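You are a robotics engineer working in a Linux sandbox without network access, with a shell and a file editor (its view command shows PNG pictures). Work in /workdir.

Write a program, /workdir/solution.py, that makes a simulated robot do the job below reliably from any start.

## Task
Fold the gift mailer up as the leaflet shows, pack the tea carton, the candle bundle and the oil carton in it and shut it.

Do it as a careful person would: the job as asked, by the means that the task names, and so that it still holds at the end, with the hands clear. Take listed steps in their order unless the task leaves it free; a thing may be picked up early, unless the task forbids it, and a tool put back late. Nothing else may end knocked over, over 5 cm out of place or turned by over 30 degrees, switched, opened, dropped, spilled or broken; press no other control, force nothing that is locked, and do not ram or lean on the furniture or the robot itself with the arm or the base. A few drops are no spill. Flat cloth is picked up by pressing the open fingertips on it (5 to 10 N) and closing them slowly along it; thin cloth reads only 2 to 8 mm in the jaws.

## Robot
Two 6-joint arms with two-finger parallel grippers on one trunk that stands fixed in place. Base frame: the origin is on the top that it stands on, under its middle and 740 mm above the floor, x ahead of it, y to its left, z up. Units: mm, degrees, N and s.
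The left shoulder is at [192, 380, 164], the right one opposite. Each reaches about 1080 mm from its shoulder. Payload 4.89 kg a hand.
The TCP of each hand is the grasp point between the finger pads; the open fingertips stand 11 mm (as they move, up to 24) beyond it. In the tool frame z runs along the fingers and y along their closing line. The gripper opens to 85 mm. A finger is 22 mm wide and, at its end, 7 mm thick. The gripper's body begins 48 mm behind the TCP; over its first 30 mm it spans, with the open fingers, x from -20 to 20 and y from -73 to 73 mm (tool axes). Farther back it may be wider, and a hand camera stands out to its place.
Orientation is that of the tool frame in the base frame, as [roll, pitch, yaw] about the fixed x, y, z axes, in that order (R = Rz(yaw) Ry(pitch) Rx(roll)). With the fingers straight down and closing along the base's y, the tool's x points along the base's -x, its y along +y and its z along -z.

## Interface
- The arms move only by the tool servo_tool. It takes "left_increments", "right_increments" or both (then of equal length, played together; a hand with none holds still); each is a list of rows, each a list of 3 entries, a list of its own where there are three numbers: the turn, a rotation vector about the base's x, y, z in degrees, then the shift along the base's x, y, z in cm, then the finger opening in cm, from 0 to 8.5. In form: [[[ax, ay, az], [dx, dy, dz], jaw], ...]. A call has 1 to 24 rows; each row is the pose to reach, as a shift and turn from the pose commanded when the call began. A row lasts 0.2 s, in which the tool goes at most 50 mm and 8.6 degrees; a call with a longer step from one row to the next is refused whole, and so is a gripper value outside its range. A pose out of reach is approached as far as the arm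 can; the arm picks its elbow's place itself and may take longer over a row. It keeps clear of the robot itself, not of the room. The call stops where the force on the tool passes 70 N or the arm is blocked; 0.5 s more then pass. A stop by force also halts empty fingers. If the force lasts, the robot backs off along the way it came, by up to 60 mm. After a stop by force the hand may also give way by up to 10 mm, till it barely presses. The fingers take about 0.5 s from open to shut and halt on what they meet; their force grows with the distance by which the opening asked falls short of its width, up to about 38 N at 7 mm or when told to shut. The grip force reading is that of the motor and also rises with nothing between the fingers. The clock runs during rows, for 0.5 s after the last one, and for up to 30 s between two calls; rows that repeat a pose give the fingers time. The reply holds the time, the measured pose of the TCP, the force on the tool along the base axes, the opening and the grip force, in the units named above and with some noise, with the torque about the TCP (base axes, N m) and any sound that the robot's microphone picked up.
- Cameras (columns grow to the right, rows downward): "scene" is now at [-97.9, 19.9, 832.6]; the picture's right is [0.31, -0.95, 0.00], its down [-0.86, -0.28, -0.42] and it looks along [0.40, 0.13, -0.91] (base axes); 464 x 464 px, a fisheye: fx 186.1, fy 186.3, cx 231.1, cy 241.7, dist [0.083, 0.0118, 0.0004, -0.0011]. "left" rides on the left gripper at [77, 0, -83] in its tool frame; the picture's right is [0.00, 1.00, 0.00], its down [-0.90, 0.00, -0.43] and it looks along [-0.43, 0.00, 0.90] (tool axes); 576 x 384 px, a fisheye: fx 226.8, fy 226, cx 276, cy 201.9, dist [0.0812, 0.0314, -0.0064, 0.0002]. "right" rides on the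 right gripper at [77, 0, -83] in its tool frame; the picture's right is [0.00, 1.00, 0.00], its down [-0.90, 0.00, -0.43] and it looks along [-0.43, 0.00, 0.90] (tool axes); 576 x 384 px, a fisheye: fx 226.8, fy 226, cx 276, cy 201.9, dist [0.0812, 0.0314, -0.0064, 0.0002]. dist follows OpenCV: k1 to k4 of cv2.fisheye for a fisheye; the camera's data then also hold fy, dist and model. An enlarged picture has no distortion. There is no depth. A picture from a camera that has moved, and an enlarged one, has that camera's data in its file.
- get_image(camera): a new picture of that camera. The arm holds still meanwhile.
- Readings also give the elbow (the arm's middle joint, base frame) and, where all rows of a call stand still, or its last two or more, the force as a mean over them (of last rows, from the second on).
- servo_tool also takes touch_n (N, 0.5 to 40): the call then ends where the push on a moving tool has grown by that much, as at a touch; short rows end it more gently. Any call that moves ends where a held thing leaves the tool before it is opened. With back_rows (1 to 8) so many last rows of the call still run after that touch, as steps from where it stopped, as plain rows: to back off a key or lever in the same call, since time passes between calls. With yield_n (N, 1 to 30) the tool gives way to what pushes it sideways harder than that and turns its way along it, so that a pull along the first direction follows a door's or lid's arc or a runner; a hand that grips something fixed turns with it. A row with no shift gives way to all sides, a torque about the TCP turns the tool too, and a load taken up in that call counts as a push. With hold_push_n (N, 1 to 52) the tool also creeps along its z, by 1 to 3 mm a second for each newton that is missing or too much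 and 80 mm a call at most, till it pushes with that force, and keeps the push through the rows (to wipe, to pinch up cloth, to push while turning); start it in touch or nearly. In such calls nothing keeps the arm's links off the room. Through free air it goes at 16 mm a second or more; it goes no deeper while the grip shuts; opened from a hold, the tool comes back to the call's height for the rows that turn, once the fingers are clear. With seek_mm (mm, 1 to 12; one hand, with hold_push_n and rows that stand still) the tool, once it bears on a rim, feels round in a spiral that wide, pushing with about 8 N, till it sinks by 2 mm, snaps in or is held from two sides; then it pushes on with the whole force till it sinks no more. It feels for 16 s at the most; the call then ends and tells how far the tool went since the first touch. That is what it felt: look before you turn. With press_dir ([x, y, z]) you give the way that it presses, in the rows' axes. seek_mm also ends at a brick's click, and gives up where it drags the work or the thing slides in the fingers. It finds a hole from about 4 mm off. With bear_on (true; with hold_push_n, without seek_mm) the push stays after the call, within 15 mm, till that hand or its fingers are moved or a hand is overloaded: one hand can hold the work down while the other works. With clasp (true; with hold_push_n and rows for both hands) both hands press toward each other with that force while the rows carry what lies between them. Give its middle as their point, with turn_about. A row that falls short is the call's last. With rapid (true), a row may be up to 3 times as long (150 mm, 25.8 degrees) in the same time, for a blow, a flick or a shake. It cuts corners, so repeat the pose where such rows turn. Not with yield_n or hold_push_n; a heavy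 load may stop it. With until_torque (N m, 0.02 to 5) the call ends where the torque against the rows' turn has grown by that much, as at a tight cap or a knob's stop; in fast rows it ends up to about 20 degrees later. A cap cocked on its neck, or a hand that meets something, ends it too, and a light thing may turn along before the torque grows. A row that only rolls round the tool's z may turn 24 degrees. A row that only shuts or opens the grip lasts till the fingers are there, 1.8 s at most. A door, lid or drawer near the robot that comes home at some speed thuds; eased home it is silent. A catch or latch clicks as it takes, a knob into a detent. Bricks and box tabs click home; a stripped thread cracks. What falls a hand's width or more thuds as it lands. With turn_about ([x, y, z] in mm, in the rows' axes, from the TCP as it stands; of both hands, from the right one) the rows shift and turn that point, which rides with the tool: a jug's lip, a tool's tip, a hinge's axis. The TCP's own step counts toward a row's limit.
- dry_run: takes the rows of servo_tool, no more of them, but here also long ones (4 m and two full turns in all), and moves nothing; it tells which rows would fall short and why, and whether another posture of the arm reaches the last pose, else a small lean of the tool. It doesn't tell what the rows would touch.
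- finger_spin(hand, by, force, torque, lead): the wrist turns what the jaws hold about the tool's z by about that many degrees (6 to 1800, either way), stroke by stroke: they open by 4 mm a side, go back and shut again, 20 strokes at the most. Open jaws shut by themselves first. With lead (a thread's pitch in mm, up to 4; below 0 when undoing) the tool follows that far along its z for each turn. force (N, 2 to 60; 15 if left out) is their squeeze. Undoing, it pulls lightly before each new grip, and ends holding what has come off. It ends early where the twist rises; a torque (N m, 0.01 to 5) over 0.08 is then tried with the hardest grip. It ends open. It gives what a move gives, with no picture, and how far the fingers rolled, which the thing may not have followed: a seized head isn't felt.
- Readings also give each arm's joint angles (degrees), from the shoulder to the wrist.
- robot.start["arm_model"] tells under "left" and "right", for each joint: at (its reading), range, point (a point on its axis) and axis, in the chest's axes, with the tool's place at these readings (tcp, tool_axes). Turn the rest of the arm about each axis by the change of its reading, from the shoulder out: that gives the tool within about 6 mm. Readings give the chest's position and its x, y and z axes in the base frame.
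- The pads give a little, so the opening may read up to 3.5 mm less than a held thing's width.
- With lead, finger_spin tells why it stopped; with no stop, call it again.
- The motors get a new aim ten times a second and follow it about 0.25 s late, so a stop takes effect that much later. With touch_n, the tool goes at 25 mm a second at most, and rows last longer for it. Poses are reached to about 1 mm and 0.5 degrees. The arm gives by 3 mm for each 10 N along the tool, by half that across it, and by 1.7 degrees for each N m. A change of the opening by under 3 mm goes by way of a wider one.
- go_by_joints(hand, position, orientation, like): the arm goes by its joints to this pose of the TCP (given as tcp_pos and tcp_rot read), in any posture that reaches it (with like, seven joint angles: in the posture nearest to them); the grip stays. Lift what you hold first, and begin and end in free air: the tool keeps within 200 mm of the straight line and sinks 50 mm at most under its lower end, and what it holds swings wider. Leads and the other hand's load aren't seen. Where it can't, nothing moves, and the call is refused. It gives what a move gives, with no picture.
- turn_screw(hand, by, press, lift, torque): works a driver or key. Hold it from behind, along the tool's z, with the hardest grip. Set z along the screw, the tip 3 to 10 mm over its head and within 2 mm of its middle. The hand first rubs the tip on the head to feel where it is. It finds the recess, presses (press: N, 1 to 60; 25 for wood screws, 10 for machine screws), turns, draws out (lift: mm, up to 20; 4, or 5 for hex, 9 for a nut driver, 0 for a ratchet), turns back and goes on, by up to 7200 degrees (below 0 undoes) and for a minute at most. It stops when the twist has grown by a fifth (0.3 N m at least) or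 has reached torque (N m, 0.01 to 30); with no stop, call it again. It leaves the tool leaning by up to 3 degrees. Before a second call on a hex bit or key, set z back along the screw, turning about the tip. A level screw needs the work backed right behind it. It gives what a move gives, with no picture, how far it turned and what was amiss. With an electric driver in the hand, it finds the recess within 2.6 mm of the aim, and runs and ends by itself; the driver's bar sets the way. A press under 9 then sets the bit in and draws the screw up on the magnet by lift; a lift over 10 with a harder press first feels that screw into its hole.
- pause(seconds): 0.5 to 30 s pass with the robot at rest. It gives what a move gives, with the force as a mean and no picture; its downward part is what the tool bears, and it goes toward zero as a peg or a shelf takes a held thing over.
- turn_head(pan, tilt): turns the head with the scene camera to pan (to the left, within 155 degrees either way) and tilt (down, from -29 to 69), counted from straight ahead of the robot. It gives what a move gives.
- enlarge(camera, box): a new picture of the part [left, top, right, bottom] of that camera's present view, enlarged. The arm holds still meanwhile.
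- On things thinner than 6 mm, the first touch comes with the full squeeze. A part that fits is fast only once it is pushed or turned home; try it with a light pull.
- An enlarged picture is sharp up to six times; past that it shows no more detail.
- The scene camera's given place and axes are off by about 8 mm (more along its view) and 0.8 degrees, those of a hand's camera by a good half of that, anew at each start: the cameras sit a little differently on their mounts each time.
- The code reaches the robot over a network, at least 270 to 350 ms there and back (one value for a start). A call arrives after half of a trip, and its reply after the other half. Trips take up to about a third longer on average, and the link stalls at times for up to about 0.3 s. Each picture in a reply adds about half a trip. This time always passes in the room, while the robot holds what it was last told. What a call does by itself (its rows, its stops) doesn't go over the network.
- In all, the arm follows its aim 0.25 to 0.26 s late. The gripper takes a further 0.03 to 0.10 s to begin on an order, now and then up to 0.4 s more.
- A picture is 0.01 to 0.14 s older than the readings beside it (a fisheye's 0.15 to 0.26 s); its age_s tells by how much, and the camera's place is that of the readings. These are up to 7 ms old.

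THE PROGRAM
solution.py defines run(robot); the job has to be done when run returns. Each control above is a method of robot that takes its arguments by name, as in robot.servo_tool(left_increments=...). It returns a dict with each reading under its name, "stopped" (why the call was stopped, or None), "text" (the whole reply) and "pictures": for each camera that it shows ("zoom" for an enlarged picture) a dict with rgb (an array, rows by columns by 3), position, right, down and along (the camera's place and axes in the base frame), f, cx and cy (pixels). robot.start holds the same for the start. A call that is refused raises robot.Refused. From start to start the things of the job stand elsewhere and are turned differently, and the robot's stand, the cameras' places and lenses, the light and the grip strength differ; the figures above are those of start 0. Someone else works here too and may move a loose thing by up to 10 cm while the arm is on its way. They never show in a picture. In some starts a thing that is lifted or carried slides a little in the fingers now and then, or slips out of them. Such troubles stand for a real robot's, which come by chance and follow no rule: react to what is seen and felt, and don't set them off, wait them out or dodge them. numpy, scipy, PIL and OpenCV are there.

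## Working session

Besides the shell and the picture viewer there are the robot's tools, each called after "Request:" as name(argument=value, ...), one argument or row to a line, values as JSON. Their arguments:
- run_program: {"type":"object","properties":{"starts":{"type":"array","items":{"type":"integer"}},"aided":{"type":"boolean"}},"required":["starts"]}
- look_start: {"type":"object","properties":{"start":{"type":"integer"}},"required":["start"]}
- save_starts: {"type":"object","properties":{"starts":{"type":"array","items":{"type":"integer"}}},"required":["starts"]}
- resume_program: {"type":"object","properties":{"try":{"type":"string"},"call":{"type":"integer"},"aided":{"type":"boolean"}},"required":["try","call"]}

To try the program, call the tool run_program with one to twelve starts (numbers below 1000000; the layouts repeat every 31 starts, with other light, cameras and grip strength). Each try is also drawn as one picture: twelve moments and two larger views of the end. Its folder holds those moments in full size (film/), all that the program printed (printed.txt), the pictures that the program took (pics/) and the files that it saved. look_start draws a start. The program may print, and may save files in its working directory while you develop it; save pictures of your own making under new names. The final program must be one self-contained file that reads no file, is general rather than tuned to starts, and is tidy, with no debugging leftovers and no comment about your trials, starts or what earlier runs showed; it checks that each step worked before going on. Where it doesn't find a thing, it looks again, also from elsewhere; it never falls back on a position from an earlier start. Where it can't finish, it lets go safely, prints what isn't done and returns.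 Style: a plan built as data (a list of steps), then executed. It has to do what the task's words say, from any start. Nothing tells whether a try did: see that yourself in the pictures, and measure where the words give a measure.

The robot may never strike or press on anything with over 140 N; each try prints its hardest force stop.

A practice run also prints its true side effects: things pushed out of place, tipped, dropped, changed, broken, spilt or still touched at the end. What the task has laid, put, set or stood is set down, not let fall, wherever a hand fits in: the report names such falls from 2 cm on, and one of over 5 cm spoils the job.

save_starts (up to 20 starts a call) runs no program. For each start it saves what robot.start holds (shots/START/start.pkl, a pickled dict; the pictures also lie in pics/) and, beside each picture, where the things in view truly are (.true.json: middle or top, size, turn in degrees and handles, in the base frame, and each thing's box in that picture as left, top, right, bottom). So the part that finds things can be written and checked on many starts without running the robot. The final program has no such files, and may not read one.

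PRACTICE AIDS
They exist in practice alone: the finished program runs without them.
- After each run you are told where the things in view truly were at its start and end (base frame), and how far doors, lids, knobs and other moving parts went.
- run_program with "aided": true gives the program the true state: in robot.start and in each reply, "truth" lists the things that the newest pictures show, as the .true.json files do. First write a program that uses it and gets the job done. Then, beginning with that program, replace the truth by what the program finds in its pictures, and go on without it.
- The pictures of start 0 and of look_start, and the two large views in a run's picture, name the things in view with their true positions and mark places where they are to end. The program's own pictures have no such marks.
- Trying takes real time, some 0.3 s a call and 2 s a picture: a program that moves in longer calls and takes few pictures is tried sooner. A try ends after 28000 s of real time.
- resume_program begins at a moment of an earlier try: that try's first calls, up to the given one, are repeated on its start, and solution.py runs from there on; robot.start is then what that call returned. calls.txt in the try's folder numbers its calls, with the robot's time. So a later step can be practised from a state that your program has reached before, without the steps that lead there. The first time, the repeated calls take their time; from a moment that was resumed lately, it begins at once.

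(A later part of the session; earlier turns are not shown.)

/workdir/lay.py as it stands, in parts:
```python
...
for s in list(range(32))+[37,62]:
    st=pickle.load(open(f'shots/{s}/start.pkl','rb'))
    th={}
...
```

View /workdir/pics/a.png

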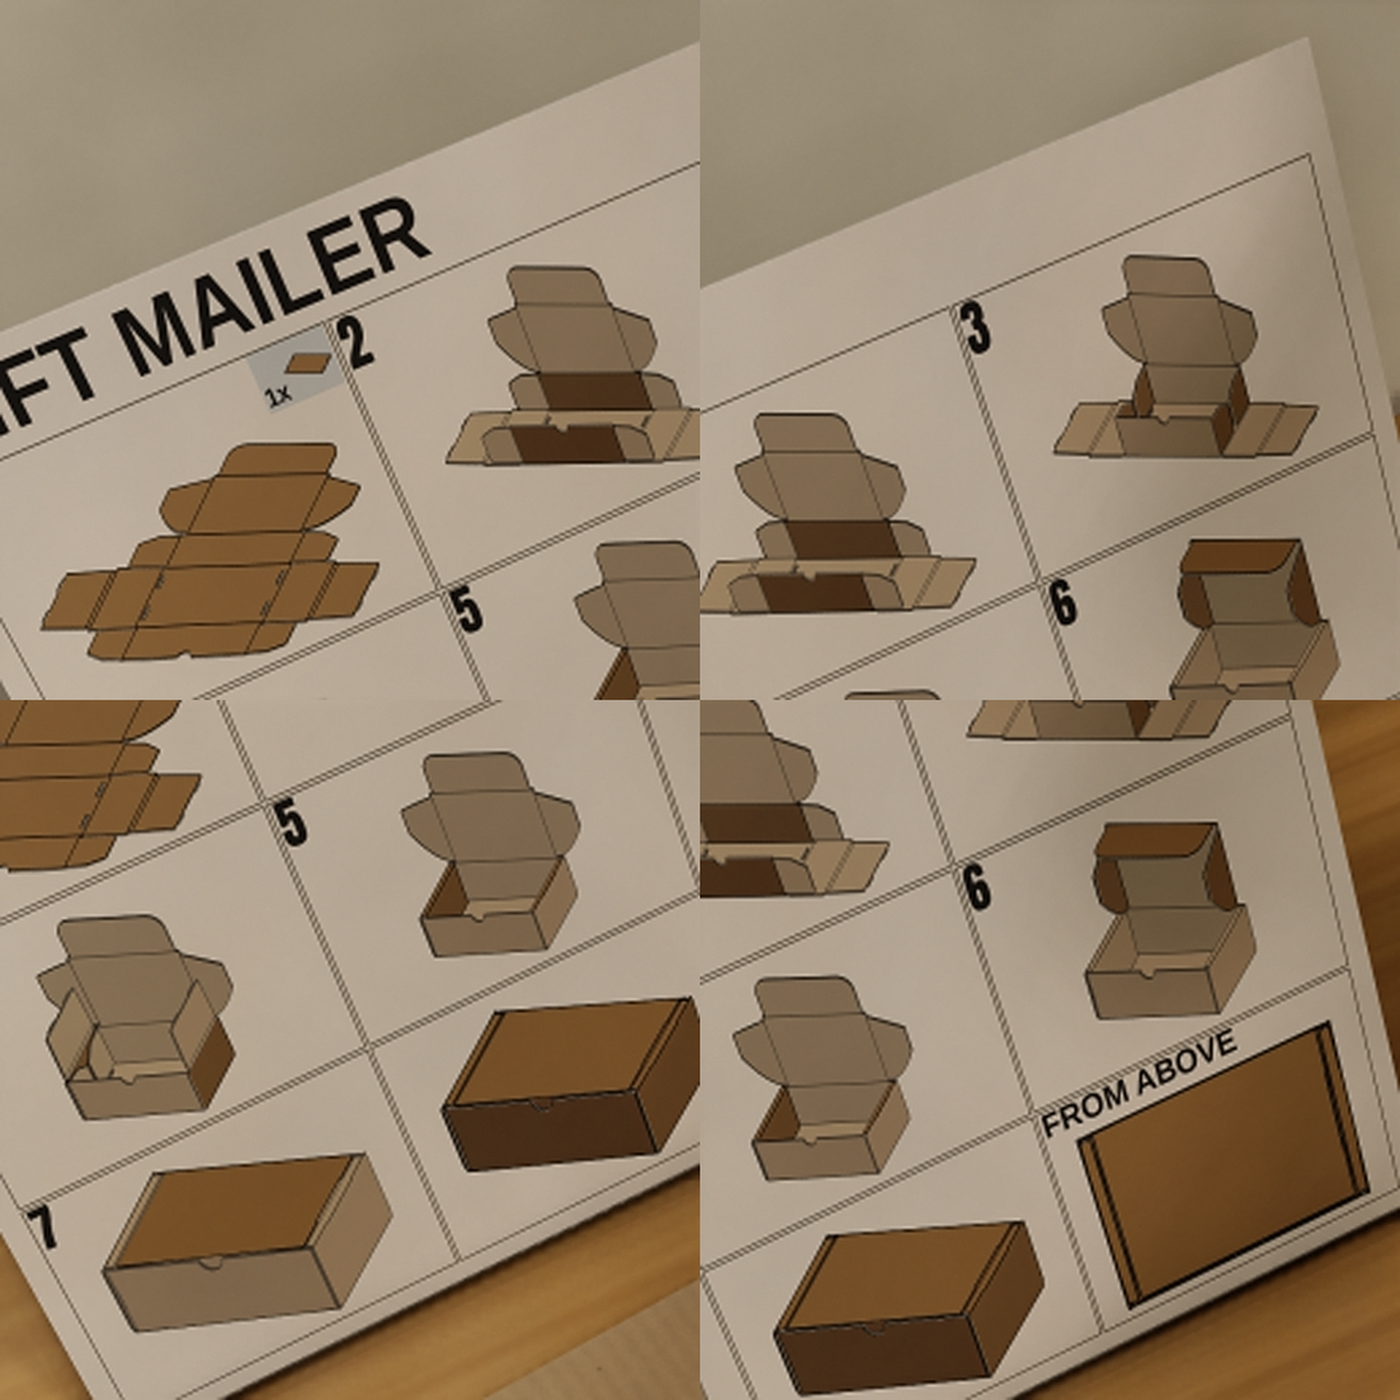

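View /workdir/pics/b.png

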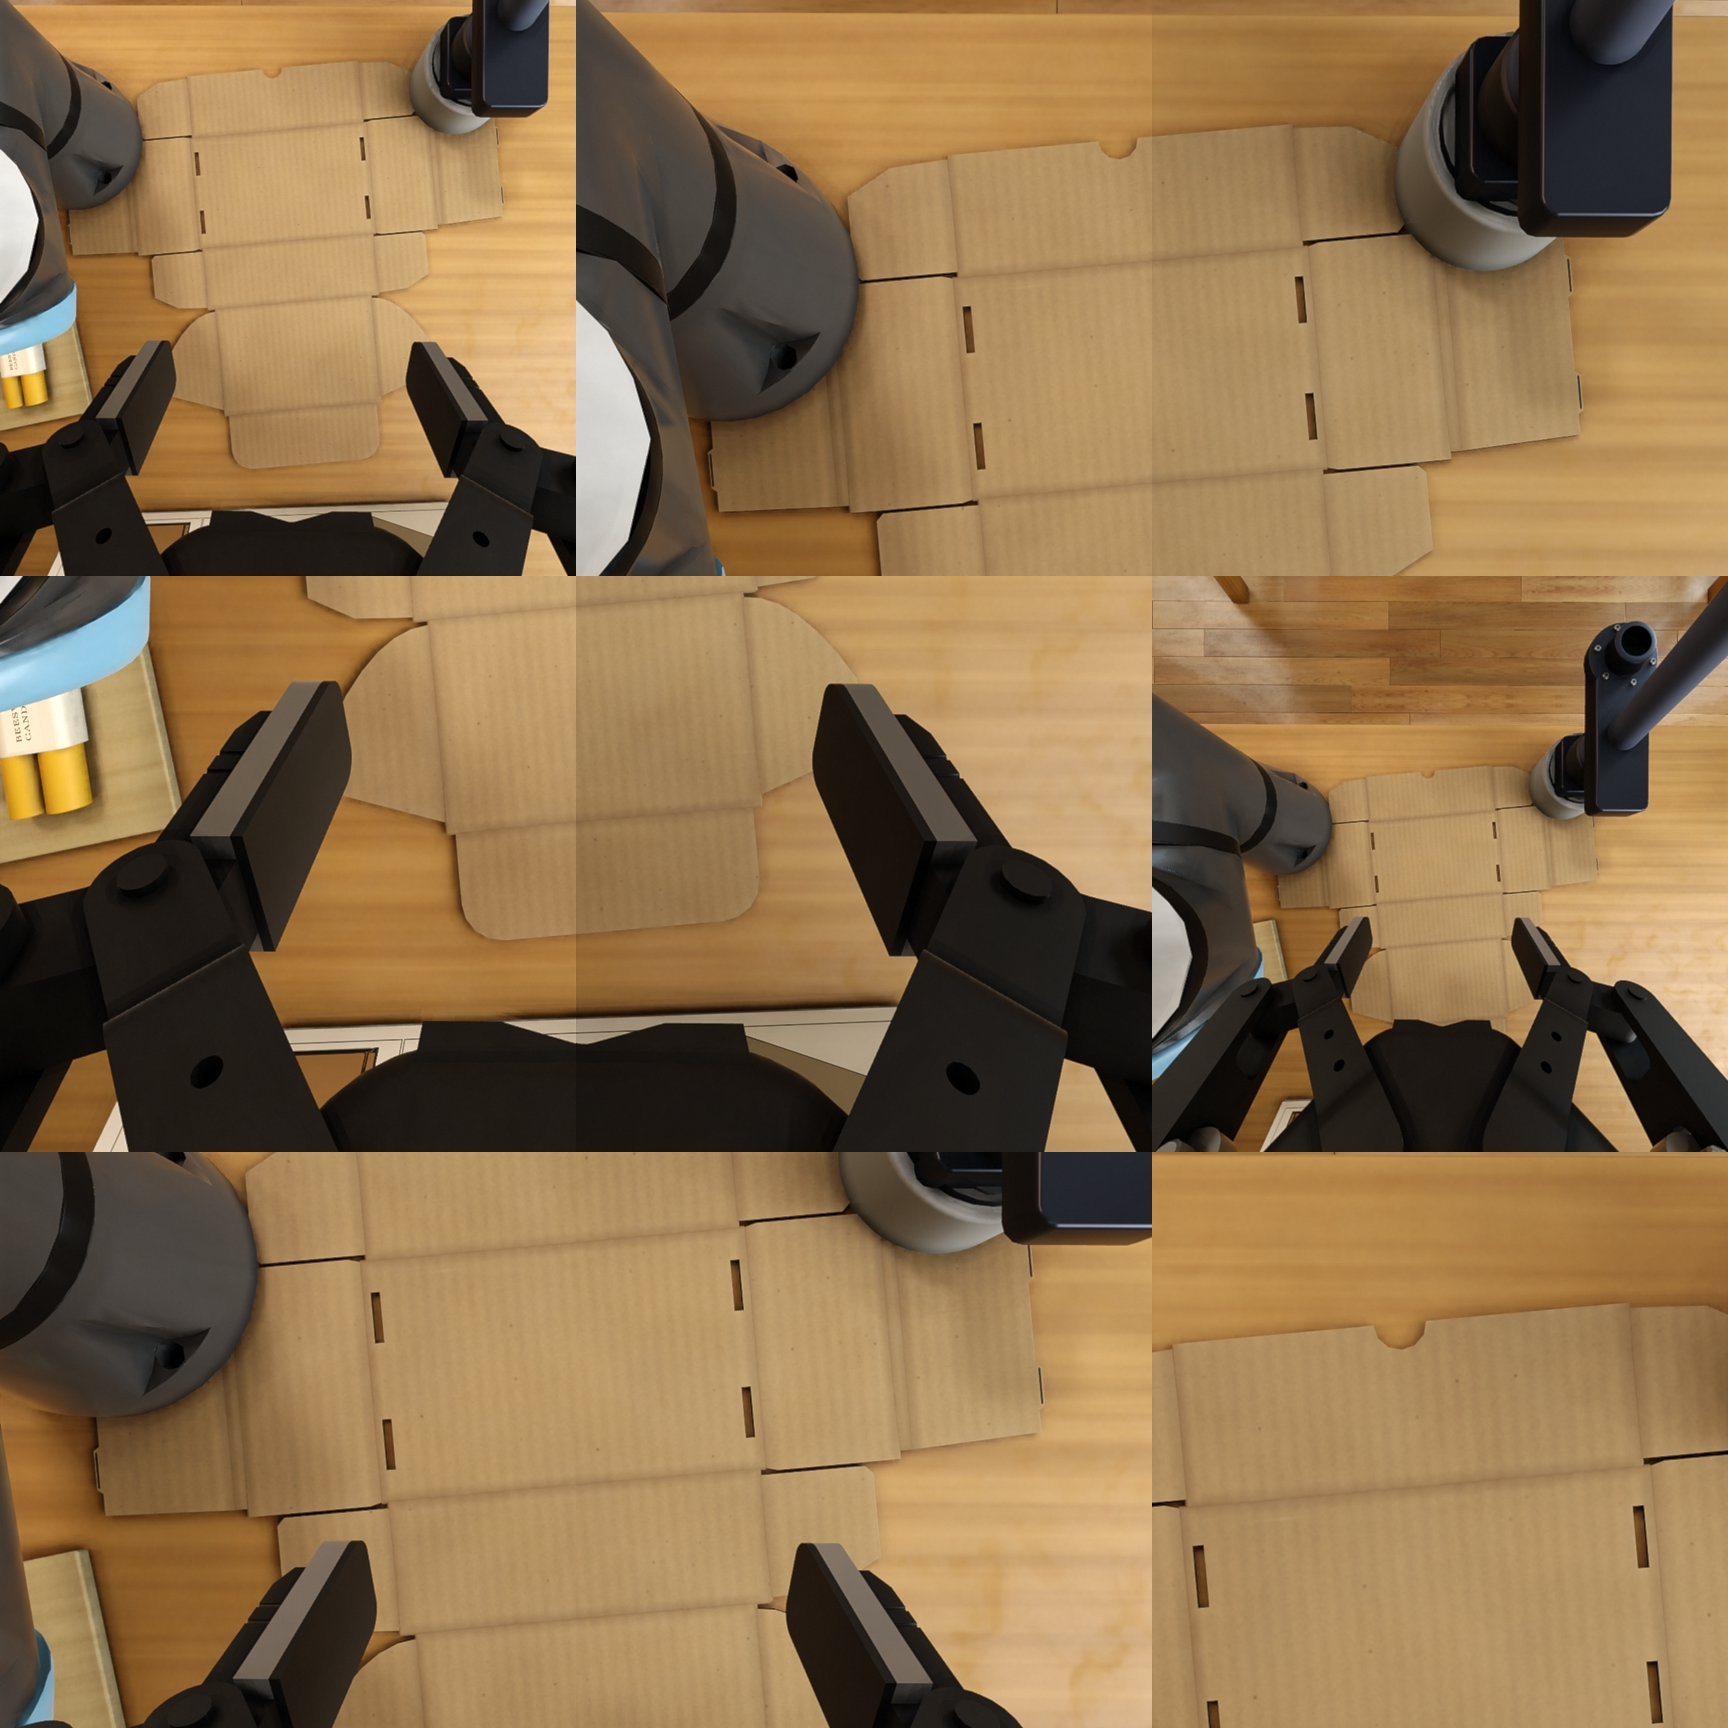

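```bash
mkdir -p /workdir/dev && cd /workdir; cat > dev/cam.py <<'E'
import numpy as np, cv2, json, pickle
from PIL import Image
def load(path):
    p={k:(np.array(v) if isinstance(v,list) else v) for k,v in json.load(open(path[:-4]+'.json')).items()}
    p['rgb']=np.array(Image.open(path).convert('RGB')); return p
def project(p,X):
    d=np.asarray(X,float)-p['position']
    x,y,z=d@p['right'],d@p['down'],d@p['along']
    if p.get('model')=='fisheye':
        r=np.hypot(x,y)+1e-9; t=np.arctan2(r,z); k=p['dist']
        s=t*(1+k[0]*t**2+k[1]*t**4+k[2]*t**6+k[3]*t**8)/r
    else: s=1/np.maximum(z,1e-3)
    return np.stack([p['cx']+p['f']*x*s,p['cy']+p.get('fy',p['f'])*y*s],-1)
def topview(p,x0,x1,y0,y1,res=1.0,z=0.0,frame=None):
    """picture: up = +x, left = +y"""
    xs=np.arange(x1,x0,-res); ys=np.arange(y1,y0,-res)
    X,Y=np.meshgrid(xs,ys,indexing='ij')
    P=np.stack([X,Y,np.full_like(X,z)],-1)
    uv=project(p,P).astype(np.float32)
    return cv2.remap(p['rgb'],uv[...,0],uv[...,1],cv2.INTER_CUBIC)
def boxview(p,c,yaw,u0,u1,v0,v1,res=0.5,z=3.0):
    us=np.arange(u0,u1,res); vs=np.arange(v1,v0,-res)
    U,V=np.meshgrid(us,vs); a=np.radians(yaw)
    P=np.stack([c[0]+U*np.cos(a)-V*np.sin(a),c[1]+U*np.sin(a)+V*np.cos(a),np.full_like(U,z)],-1)
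    uv=project(p,P).astype(np.float32)
    return cv2.remap(p['rgb'],uv[...,0],uv[...,1],cv2.INTER_CUBIC)
E
cat > dev/tops.py <<'E'
import sys; sys.path.insert(0,'dev')
from cam import *
ims=[]
for s in range(31):
    st=pickle.load(open(f'shots/{s}/start.pkl','rb'))
    im=topview(st['pictures']['scene'],-400,800,-1000,1000,res=5).copy()
    for x in (0,400,500): cv2.line(im,(0,int((800-x)/5)),(400,int((800-x)/5)),(0,255,255) if x!=400 else (255,0,0),1)
    cv2.line(im,(200,0),(200,240),(0,255,255),1)
    cv2.putText(im,str(s),(5,20),0,0.7,(255,255,255),2)
    ims.append(im)
while len(ims)%4: ims.append(ims[0]*0)
Image.fromarray(np.vstack([np.hstack(ims[i:i+4]) for i in range(0,len(ims),4)])).save('pics/a.png')
E
python3 dev/tops.py
```

```text
(no output)
```

View /workdir/pics/a.png

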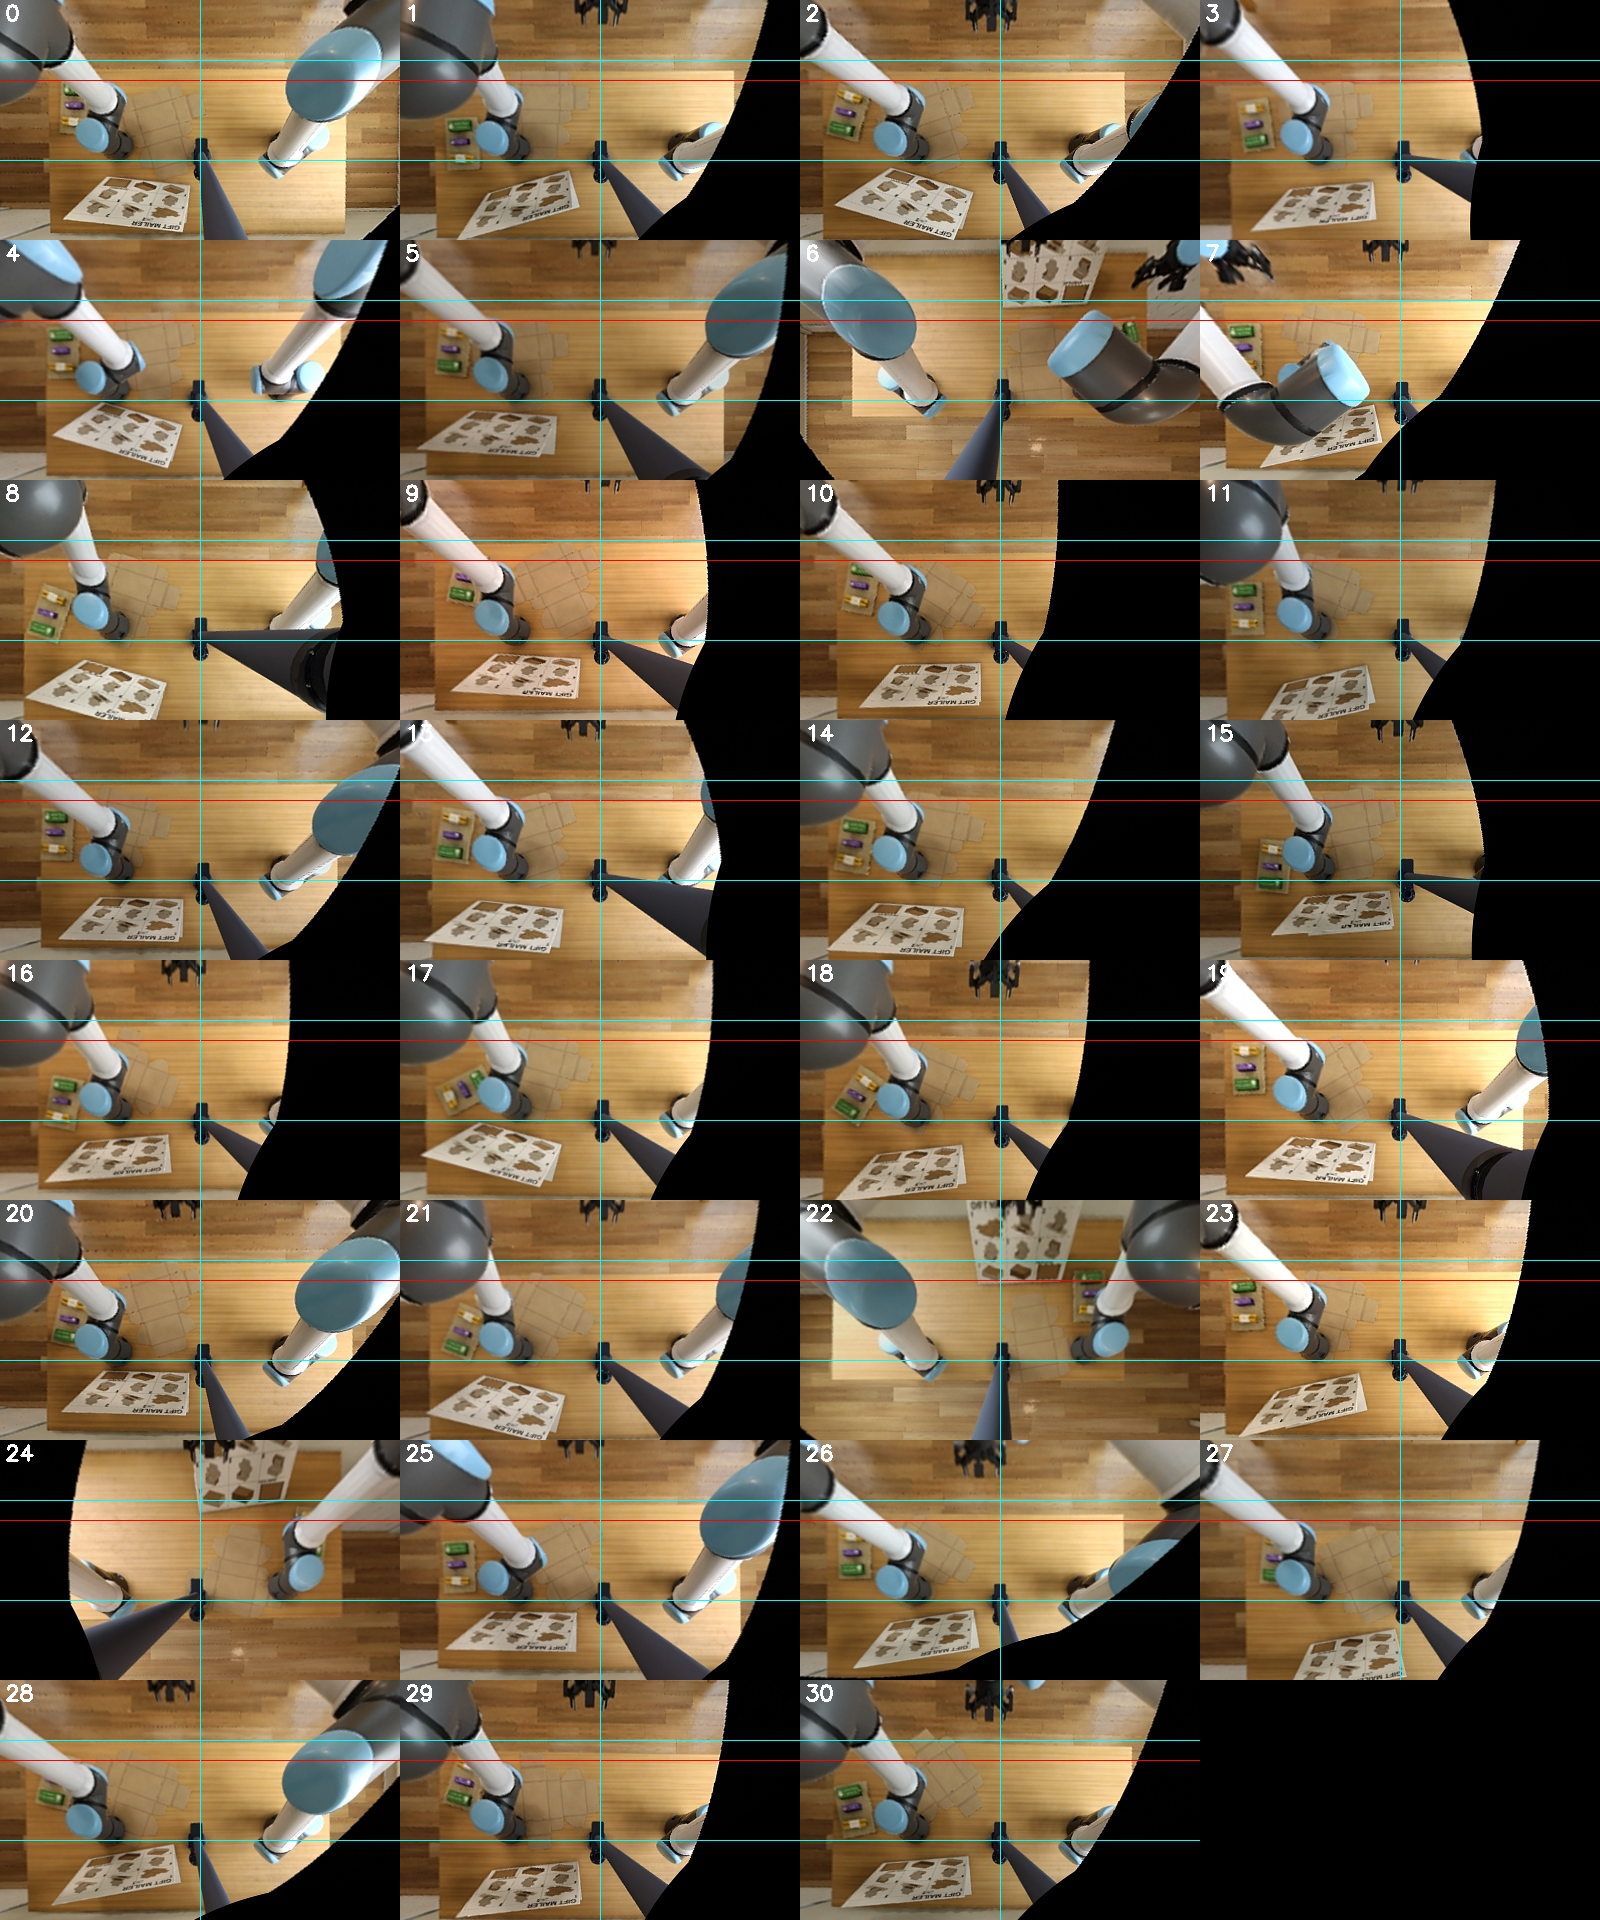

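```bash
cd /workdir; cat > dev/lib0.py <<'E'
import numpy as np, json, math
from scipy.spatial.transform import Rotation as Rot
HANDS=('left','right')
def vec(*a): return np.array(a,float)
def unit(v): v=np.asarray(v,float); return v/np.linalg.norm(v)
def rot(axis,deg): return Rot.from_rotvec(unit(axis)*np.radians(deg)).as_matrix()
X,Y,Z=np.eye(3)
def tool(along,closing):
    z=unit(along); y=unit(np.asarray(closing,float)-z*(z@closing)); return np.column_stack([np.cross(y,z),y,z])
def tiplen(g): return 11+math.sqrt(57.1**2-(g/2-5)**2)-math.sqrt(57.1**2-37.5**2)
class Rig:
    def __init__(s,robot):
        s.robot=robot; s.r=robot.start; s.p={}; s.R={}; s.g={}; s.T={}; s.n=0
        for h in HANDS: s.sync(h); s.g[h]=min(85.,max(0.,s.r[h+'_finger_gap']))
        s.note(s.r)
    def note(s,r):
        s.n+=1
        for t in r.get('truth') or []: s.T[t['name'].replace('gift mailer ','')]=dict(t,n=s.n)
    def meas(s,h): return np.array(s.r[h+'_tcp_pos'],float),Rot.from_euler('xyz',s.r[h+'_tcp_rot'],degrees=True).as_matrix()
    def sync(s,h): s.p[h],s.R[h]=s.meas(h)
    def force(s,h): return np.array(s.r[h+'_wrist_force'])
    def play(s,paths,**opt):
        n=max(len(v) for v in paths.values())
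        for a in range(0,n,24):
            args={}; last={}
            for h,path in paths.items():
                seg=[path[min(i,len(path)-1)] for i in range(a,min(n,a+24))]
                args[h+'_increments']=[[[round(float(x),3) for x in Rot.from_matrix(R@s.R[h].T).as_rotvec(degrees=True)],[round(float(x),3) for x in (p-s.p[h])/10],round(float(g)/10,3)] for p,R,g in seg]
                last[h]=seg[-1]
            s.r=s.robot.servo_tool(**args,**opt); s.note(s.r)
            for h in paths: s.p[h],s.R[h],s.g[h]=last[h]
            if s.r['stopped']:
                print('STOP',s.r['stopped'])
                for h in paths: s.sync(h)
                return s.r['stopped']
    def line(s,h,keys,step=40,turn=7):
        """keys: (point, R, gap); the point is the middle between the fingertips"""
        out=[]; R0,g0=s.R[h],s.g[h]; p0=s.p[h]+R0[:,2]*tiplen(g0)
        for k in keys:
            p,R,g=k[:3]; st=k[3] if len(k)>3 else step
            p=np.asarray(p,float); rv=Rot.from_matrix(R@R0.T).as_rotvec()
            n=max(1,math.ceil(np.linalg.norm(p-p0)/st-1e-6),math.ceil(np.degrees(np.linalg.norm(rv))/turn-1e-6),math.ceil(abs(g-g0)/30))
            for i in range(1,n+1):
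                f=i/n; Ri=Rot.from_rotvec(rv*f).as_matrix()@R0; gi=g0+(g-g0)*f
                out.append((p0+(p-p0)*f-Ri[:,2]*tiplen(gi),Ri,gi))
            p0,R0,g0=p,R,g
        return out
    def go(s,h,*keys,step=40,turn=7,**opt): return s.play({h:s.line(h,keys,step,turn)},**opt)
    def both(s,l,r,step=40,turn=7,**opt): return s.play({'left':s.line('left',l,step,turn),'right':s.line('right',r,step,turn)},**opt)
    def tip(s,h):
        p,R=s.meas(h); return p+R[:,2]*tiplen(min(85,max(0,s.r[h+'_finger_gap'])))
    def pic(s,c):
        r=s.robot.get_image(camera=c); s.note(r); return r['pictures'][c]
    def zoom(s,c,box):
        r=s.robot.enlarge(camera=c,box=box); s.note(r); return r['pictures']['zoom']
    def box(s):
        t=s.T['gift mailer']; f=s.T.get('inside')
        return Frame(t['centre'][:2],t['yaw'])
    def log(s,tag,h=None,B=None):
        o=f"[{s.n-1}] {tag} t={s.r['clock']}"
        for k in ([h] if h else HANDS):
            t=s.tip(k); f=s.force(k)
            if B: t=B.inv(t); f=f@B.R
            o+=f" {k[0]}:{np.round(t,1).tolist()} F{np.round(f,1).tolist()} g{s.r[k+'_finger_gap']}"
        print(o)
    def angles(s):
        ab=lambda n:''.join(w[0] for w in n.split()).upper()
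        m=s.T['gift mailer']
        print('    ',m['centre'],m['yaw'],m['tilt'],' '.join(f"{ab(n)}={t['now']:.0f}" for n,t in sorted(s.T.items()) if 'now' in t and t['n']==s.n))
class Frame:
    def __init__(s,c,yaw): s.c=vec(c[0],c[1],0); s.yaw=yaw; s.R=rot(Z,yaw)
    def __call__(s,*p): return s.c+s.R@np.array(p if len(p)==3 else p[0],float)
    def inv(s,p): return (p-s.c)@s.R
    def tool(s,along,closing): return s.R@tool(along,vec(*closing))
E
cat > mk.sh <<'E'
#!/bin/bash
cat "$@" > /workdir/solution.py; python3 -m py_compile /workdir/solution.py
E
chmod +x mk.sh
cat > dev/e1.py <<'E'
def run(robot):
    g=Rig(robot); B=g.box(); h='right'
    D=tool(-Z,Y)
    g.go('left',(vec(350,600,250),D,85))
    for gap in (85,60,30,0):
        g.go(h,(vec(300,-120,25),D,gap))
        g.go(h,(vec(300,-120,-10),D,gap),step=2,touch_n=4); g.log(f'table gap {gap}',h); print(g.r['right_tcp_pos'])
        if gap==85: print(g.r['text'][:200])
        g.go(h,(vec(300,-120,25),D,gap))
    R=B.tool(-Z,X)
    g.go(h,(vec(300,-120,60),D,85),(B(0,0,60),R,85),(B(0,0,15),R,85))
    g.go(h,(B(0,0,-10),R,85),step=2,touch_n=4); g.log('floor',h,B)
    z=g.tip(h)[2]
    g.go(h,(B(0,0,z-3),R,85),step=1); g.log('press',h,B); g.angles()
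    B2=Frame((300,0),90)
    for f in (0.25,0.5,0.75,1):
        F=Frame(B.c+(B2.c-B.c)*f,B.yaw+(B2.yaw-B.yaw)*f)
        g.go(h,(F(0,0,z-3),F.tool(-Z,X),85),step=10); g.log('drag',h,F); g.angles()
    g.go(h,(F(0,0,200),F.tool(-Z,X),85)); g.angles()
    g.robot.turn_head(pan=0,tilt=65)
    g.zoom('scene',[150,150,310,310]); g.angles()
    g.pic('right'); g.angles()
E
./mk.sh dev/lib0.py dev/e1.py
```

```text
(no output)
```

Request:
run_program(
  starts=[0],
  aided=true,
)

```text
start 0: the program ran to its end; ended at 59 s after 25 calls; force stops 0; side effects: none; picture: runs/007_start0/film.png
truly, at the start (base frame, mm): gift mailer middle [206.0, 221.0, 2.0], turned 106.0 degrees; tea carton middle [333.0, 618.0, 18.0], turned -91.0 degrees; gift mailer inside top [202.0, 220.0, 3.0], turned 106.0 degrees; candle bundle middle [173.0, 625.0, 18.0], turned -96.0 degrees; oil carton middle [253.0, 622.0, 20.0], turned -91.0 degrees; order board middle [248.0, 622.0, 4.0], turned -93.0 degrees; gift mailer left front ear middle [330.0, 128.0, 2.0], turned to -0.0 degrees (shut 90.0, open 0.0); gift mailer left inner wall middle [262.0, 22.0, 2.0], turned to 0.0 degrees (shut 90.0, open 0.0); gift mailer left wall top middle [252.0, 57.0, 2.0], turned to 0.0 degrees (shut 90.0, open 0.0); gift mailer left outer wall middle [242.0, 93.0, 2.0], turned to 0.0 degrees (shut 90.0, open 0.0); gift mailer front wall middle [297.0, 247.0, 2.0], turned to 0.0 degrees (shut 90.0, open 0.0)
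truly, at the end (base frame, mm): gift mailer middle [206.0, 221.0, 2.0], turned 106.0 degrees; tea carton middle [333.0, 618.0, 18.0], turned -91.0 degrees; gift mailer inside top [202.0, 220.0, 3.0], turned 106.0 degrees; candle bundle middle [173.0, 625.0, 18.0], turned -96.0 degrees; oil carton middle [253.0, 622.0, 20.0], turned -91.0 degrees; gift mailer left inner wall middle [262.0, 22.0, 2.0], turned to 0.0 degrees (shut 90.0, open 0.0); gift mailer left wall top middle [252.0, 57.0, 2.0], turned to 0.0 degrees (shut 90.0, open 0.0); gift mailer left outer wall middle [242.0, 93.0, 2.0], turned to 0.0 degrees (shut 90.0, open 0.0); gift mailer left front ear middle [330.0, 128.0, 2.0], turned to -0.0 degrees (shut 90.0, open 0.0); order board middle [248.0, 622.0, 4.0], turned -93.0 degrees; gift mailer left back ear middle [148.0, 77.0, 2.0], turned to 0.0 degrees (shut 90.0, open 0.0); gift mailer front wall middle [297.0, 247.0, 2.0], turned to 0.0 degrees (shut 90.0, open 0.0); gift mailer left lid wing middle [53.0, 61.0, 2.0], turned to 0.0 degrees (shut 90.0, open 0.0); gift mailer back wall middle [114.0, 195.0, 2.0], turned to -0.0 degrees (shut 90.0, open 0.0); gift mailer right front ear middle [263.0, 364.0, 2.0], turned to -0.0 degrees (shut 90.0, open 0.0); gift mailer right inner wall middle [150.0, 420.0, 2.0], turned to 0.0 degrees (shut 90.0, open 0.0)
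truly, parts that move: gift mailer left front ear turns from 90 (shut) to 0 (open) degrees: -0 at the start, -0 to -0 on the way, -0 at the end; gift mailer left inner wall turns from 90 (shut) to 0 (open) degrees: 0 at the start, 0 to 0 on the way, 0 at the end; gift mailer left wall top turns from 90 (shut) to 0 (open) degrees: 0 at the start, 0 to 0 on the way, 0 at the end; gift mailer left outer wall turns from 90 (shut) to 0 (open) degrees: 0 at the start, 0 to 0 on the way, 0 at the end; gift mailer front wall turns from 90 (shut) to 0 (open) degrees: 0 at the start, 0 to 0 on the way, 0 at the end; gift mailer right front ear turns from 90 (shut) to 0 (open) degrees: -0 at the start, -0 to -0 on the way, -0 at the end; gift mailer right inner wall turns from 90 (shut) to 0 (open) degrees: 0 at the start, 0 to 0 on the way, 0 at the end; gift mailer right wall top turns from 90 (shut) to 0 (open) degrees: 0 at the start, 0 to 0 on the way, 0 at the end
14 (right hand): the force on the tool changed by as much as was asked; the commanded pose now lies on the row's line, as far along as the tool got
[3] table gap 85 t=8.4 r:[299.5, -119.2, -0.0] F[-0.4, 0.0, 0.5] g84.9
[299.5, -119.2, 11.0]
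clock: 8.4
left_tcp_pos: [348.7, 599.6, 263.5]
left_tcp_rot: [180.0, 0.0, -180.0]
left_wrist_force: [0.5, 1.2, 0.0]
left_torque: [0.01, -0.05, -0.02]
left_finger_gap: 85.0
left_gripper_force: 0.1
left
STOP stopped in row 15 (right hand): the force on the tool changed by as much as was asked; the commanded pose now lies on the row's line, as far along as the tool got
[6] table gap 60 t=14.5 r:[300.6, -120.3, -0.3] F[0.8, 0.1, 0.0] g59.7
[300.6, -120.3, 19.0]
STOP stopped in row 15 (right hand): the force on the tool changed by as much as was asked; the commanded pose now lies on the row's line, as far along as the tool got
[9] table gap 30 t=21.0 r:[299.7, -120.4, -0.8] F[-0.1, -0.2, 0.8] g29.8
[299.7, -120.4, 23.4]
STOP stopped in row 15 (right hand): the force on the tool changed by as much as was asked; the commanded pose now lies on the row's line, as far along as the tool got
[12] table gap 0 t=27.4 r:[300.1, -120.5, -1.0] F[0.5, 0.2, 0.3] g0.0
[300.1, -120.5, 23.8]
STOP stopped in row 12 (left hand): the arm was blocked (arm near the other arm); the commanded pose is now the measured one
[16] floor t=41.1 r:[-15.5, -1.1, 7.1] F[-0.2, 0.2, 0.6] g85.2
[17] press t=45.0 r:[-15.7, 0.1, 20.9] F[0.2, -0.6, -0.1] g85.2
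     [206.0, 221.0, 2.0] 106.0 0 BW=-0 FW=0 LBE=0 LFE=-0 LOW=0 LWT=0 L=-0 RBE=0 RFE=-0 ROW=0 RWT=0
[18] drag t=47.3 r:[-14.8, -1.1, 20.0] F[-0.1, -0.2, -0.2] g85.2
     [206.0, 221.0, 2.0] 106.0 0 BW=-0 FW=0 LBE=0 LFE=-0 LIW=0 LLW=0 LOW=0 LWT=0 L=-0 RFE=-0 ROW=0
[19] drag t=49.6 r:[-14.5, -2.1, 21.5] F[-1.2, 0.3, -0.2] g85.2
     [206.0, 221.0, 2.0] 106.0 0 BW=-0 FW=0 LBE=0 LFE=-0 LIW=0 LLW=0 LOW=0 LWT=0 L=-0 RFE=-0 ROW=0
[20] drag t=51.9 r:[-14.9, -2.6, 21.1] F[-0.8, 0.3, -0.8] g85.2
     [206.0, 221.0, 2.0] 106.0 0 BW=-0 FW=0 LBE=0 LFE=-0 LIW=0 LLW=0 LOW=0 LWT=0 L=-0 RFE=-0
[21] drag t=54.1 r:[-14.4, -4.3, 20.5] F[-1.2, -0.1, 0.6] g85.2
     [206.0, 221.0, 2.0] 106.0 0 BW=-0 FW=0 LBE=0 LFE=-0 LIW=0 LLW=0 LOW=0 LWT=0 L=-0 RFE=-0
     [206.0, 221.0, 2.0] 106.0 0 BW=-0 FW=0 LBE=0 LFE=-0 LIW=0 LLW=0 LOW=0 LWT=0 RFE=-0 RIW=0
     [206.0, 221.0, 2.0] 106.0 0 BW=-0 FW=0 LBE=0 LFE=-0 LIW=0 LLW=0 LOW=0 LWT=0 RFE=-0 RIW=0
     [206.0, 221.0, 2.0] 106.0 0 BW=-0 FW=0 LBE=0 LFE=-0 LIW=0 LLW=0 LOW=0 LWT=0 RFE=-0 RIW=0
```

```bash
cd /workdir; cat > dev/e1.py <<'E'
def run(robot):
    g=Rig(robot); B=g.box(); h='right'
    D=tool(-Z,Y)
    R=B.tool(-Z,X); U=-165
    g.go(h,(B(U,0,120),R,85),(B(U,0,12),R,85))
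    g.go(h,(B(U,0,-10),R,85),step=2,touch_n=4); g.log('floor',h,B)
    z=g.tip(h)[2]
    g.go(h,(B(U,0,z-3),R,85),step=1); g.log('press',h,B); g.angles()
    B2=Frame((300,0),90)
    for f in (0.25,0.5,0.75,1):
        F=Frame(B.c+(B2.c-B.c)*f,B.yaw+(B2.yaw-B.yaw)*f)
        g.go(h,(F(U,0,z-3),F.tool(-Z,X),85),step=10); g.log('drag',h,F); g.angles(); print(g.r['right_torque'])
    g.go(h,(F(U,0,200),F.tool(-Z,X),85)); g.angles()
    g.robot.turn_head(pan=0,tilt=65)
    g.zoom('scene',[150,150,310,310]); g.angles()
    g.pic('right'); g.angles()
E
./mk.sh dev/lib0.py dev/e1.py
```

```text
(no output)
```

Request:
run_program(
  starts=[0],
  aided=true,
)

```text
start 0: the program ran to its end; ended at 20 s after 11 calls; force stops 0; side effects: none; picture: runs/008_start0/film.png
truly, at the start (base frame, mm): gift mailer middle [206.0, 221.0, 2.0], turned 106.0 degrees; tea carton middle [333.0, 618.0, 18.0], turned -91.0 degrees; gift mailer inside top [202.0, 220.0, 3.0], turned 106.0 degrees; candle bundle middle [173.0, 625.0, 18.0], turned -96.0 degrees; oil carton middle [253.0, 622.0, 20.0], turned -91.0 degrees; order board middle [248.0, 622.0, 4.0], turned -93.0 degrees; gift mailer left front ear middle [330.0, 128.0, 2.0], turned to -0.0 degrees (shut 90.0, open 0.0); gift mailer left inner wall middle [262.0, 22.0, 2.0], turned to 0.0 degrees (shut 90.0, open 0.0); gift mailer left wall top middle [252.0, 57.0, 2.0], turned to 0.0 degrees (shut 90.0, open 0.0); gift mailer left outer wall middle [242.0, 93.0, 2.0], turned to 0.0 degrees (shut 90.0, open 0.0); gift mailer front wall middle [297.0, 247.0, 2.0], turned to 0.0 degrees (shut 90.0, open 0.0)
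truly, at the end (base frame, mm): gift mailer middle [279.0, 64.0, 2.0], turned 95.0 degrees; tea carton middle [333.0, 618.0, 18.0], turned -91.0 degrees; gift mailer inside top [275.0, 63.0, 3.0], turned 95.0 degrees; candle bundle middle [173.0, 625.0, 18.0], turned -96.0 degrees; oil carton middle [253.0, 622.0, 20.0], turned -91.0 degrees; gift mailer left inner wall middle [297.0, -142.0, 2.0], turned to 0.2 degrees (shut 90.0, open 0.0); gift mailer left wall top middle [294.0, -106.0, 2.0], turned to -0.2 degrees (shut 90.0, open 0.0); gift mailer left outer wall middle [291.0, -68.0, 2.0], turned to 0.0 degrees (shut 90.0, open 0.0); gift mailer left back ear middle [196.0, -67.0, 2.0], turned to 0.0 degrees (shut 90.0, open 0.0); gift mailer left front ear middle [384.0, -50.0, 2.0], turned to 0.0 degrees (shut 90.0, open 0.0); gift mailer left lid wing middle [100.0, -66.0, 2.0], turned to 0.1 degrees (shut 90.0, open 0.0); order board middle [248.0, 622.0, 4.0], turned -93.0 degrees; gift mailer back wall middle [183.0, 55.0, 2.0], turned to -0.0 degrees (shut 90.0, open 0.0); gift mailer front wall middle [374.0, 72.0, 2.0], turned to 0.1 degrees (shut 90.0, open 0.0); gift mailer lid middle [90.0, 46.0, 2.0], turned to 0.0 degrees (shut 90.0, open 0.0); gift mailer tuck flap middle [0.0, 38.0, 2.0], turned to -0.0 degrees (shut 90.0, open 0.0)
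truly, parts that move: gift mailer left front ear turns from 90 (shut) to 0 (open) degrees: -0 at the start, -0 to -0 on the way, 0 at the end; gift mailer left inner wall turns from 90 (shut) to 0 (open) degrees: 0 at the start, -0.2 to 0.3 on the way, 0.2 at the end; gift mailer left wall top turns from 90 (shut) to 0 (open) degrees: 0 at the start, -0.3 to 0.3 on the way, -0.2 at the end; gift mailer left outer wall turns from 90 (shut) to 0 (open) degrees: 0 at the start, 0 to 0 on the way, 0 at the end; gift mailer front wall turns from 90 (shut) to 0 (open) degrees: 0 at the start, 0 to 0.1 on the way, 0.1 at the end; gift mailer left back ear turns from 90 (shut) to 0 (open) degrees: 0 at the start, 0 to 0 on the way, 0 at the end; gift mailer back wall turns from 90 (shut) to 0 (open) degrees: -0 at the start, -0 to -0 on the way, -0 at the end; gift mailer left lid wing turns from 90 (shut) to 0 (open) degrees: 0 at the start, 0 to 0.1 on the way, 0.1 at the end
STOP stopped in row 7 (right hand): the force on the tool changed by as much as was asked; the commanded pose now lies on the row's line, as far along as the tool got
[2] floor t=5.2 r:[-165.0, -0.4, 2.7] F[-0.1, -0.7, 1.3] g84.9
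[3] press t=6.9 r:[-164.6, -0.7, 2.5] F[-2.6, -1.5, 7.8] g85.5
     [206.0, 221.0, 2.0] 106.0 0 BW=0 FW=0 LBE=0 LFE=0 LIW=0 LLW=0 LOW=-0 LWT=-0 L=0 RFE=-0 ROW=-0
[4] drag t=8.9 r:[-163.1, 0.6, 1.9] F[2.3, -2.3, 7.4] g86.0
     [219.0, 192.0, 2.0] 103.0 0 BW=-0 FW=0 LBE=0 LFE=0 LIW=-0 LLW=0 LOW=-0 LWT=0 L=0 ROW=0
[0.17, 0.06, 0.0]
[5] drag t=11.0 r:[-163.5, 0.1, 2.1] F[2.6, 1.2, 6.2] g85.2
     [238.0, 153.0, 2.0] 100.0 0 BW=-0 FW=0 LBE=0 LFE=0 LIW=-0 LLW=0 LOW=-0 LWT=0 L=0 ROW=-0
[0.25, 0.03, 0.03]
[6] drag t=13.1 r:[-164.2, 0.0, 1.8] F[2.4, 1.3, 5.3] g85.2
     [259.0, 110.0, 2.0] 97.0 0 BW=-0 FW=0 LBE=0 LFE=0 LIW=0 LLW=0 LOW=-0 LWT=-0 L=0 ROW=-0
[0.25, 0.05, 0.02]
[7] drag t=15.2 r:[-162.7, 0.4, 2.1] F[1.8, 0.9, 7.4] g85.5
     [279.0, 64.0, 2.0] 95.0 0 BW=-0 FW=0 LBE=0 LFE=0 LIW=0 LLW=0 LOW=-0 LWT=-0 L=0 ROW=0
[0.31, 0.0, 0.06]
     [279.0, 64.0, 2.0] 95.0 0 BW=-0 FW=0 LBE=0 LFE=0 LIW=0 LLW=0 LOW=0 LWT=-0 L=0 TF=-0
     [279.0, 64.0, 2.0] 95.0 0 BW=-0 FW=0 LBE=0 LFE=0 LIW=0 LLW=0 LOW=0 LWT=-0 L=0 TF=-0
     [279.0, 64.0, 2.0] 95.0 0 BW=-0 FW=0 LBE=0 LFE=0 LIW=0 LLW=0 LOW=0 LWT=-0 L=0 TF=-0
```

```bash
cd /workdir; cat > dev/e1.py <<'E'
def run(robot):
    g=Rig(robot); B=g.box(); print(B.c,B.yaw)
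    RL=B.tool(vec(-0.4,0,-1),X); R=B.tool(-Z,X)
    g.both([(B(60,0,150),RL,0),(B(60,0,12),RL,0)],[(B(-255,0,100),R,0),(B(-255,0,10),R,0)])
    g.go('left',(B(60,0,-10),RL,0),step=2,touch_n=4); g.log('hold',None,B)
    z=g.tip('left')[2]; g.go('left',(B(60,0,z-5),RL,0),step=2)
    h='right'
    g.go(h,(B(-255,0,-10),R,0),step=2,touch_n=3); z0=g.tip(h)[2]; g.log('table',None,B)
    g.sync(h)
    g.go(h,(B(-255,0,z0+0.6),R,0)); g.log('up',h,B)
    g.go(h,(B(-235,0,z0+0.6),R,0),step=1,touch_n=2); g.log('edge',h,B); g.angles()
    u0=B.inv(g.tip(h))[0]; r=-98.5-u0-7
    for a in (3,6,10,15,20,30,40,50,60):
        t=np.radians(a); rr=r-1.0-a*0.02
        g.go(h,(B(-98.5-7-rr*np.cos(t),0,z0+0.6+rr*np.sin(t)),R,0),step=4); g.log(f'arc {a}',h,B); g.angles()
    g.zoom('scene',[150,150,310,310])
E
./mk.sh dev/lib0.py dev/e1.py
```

```text
(no output)
```

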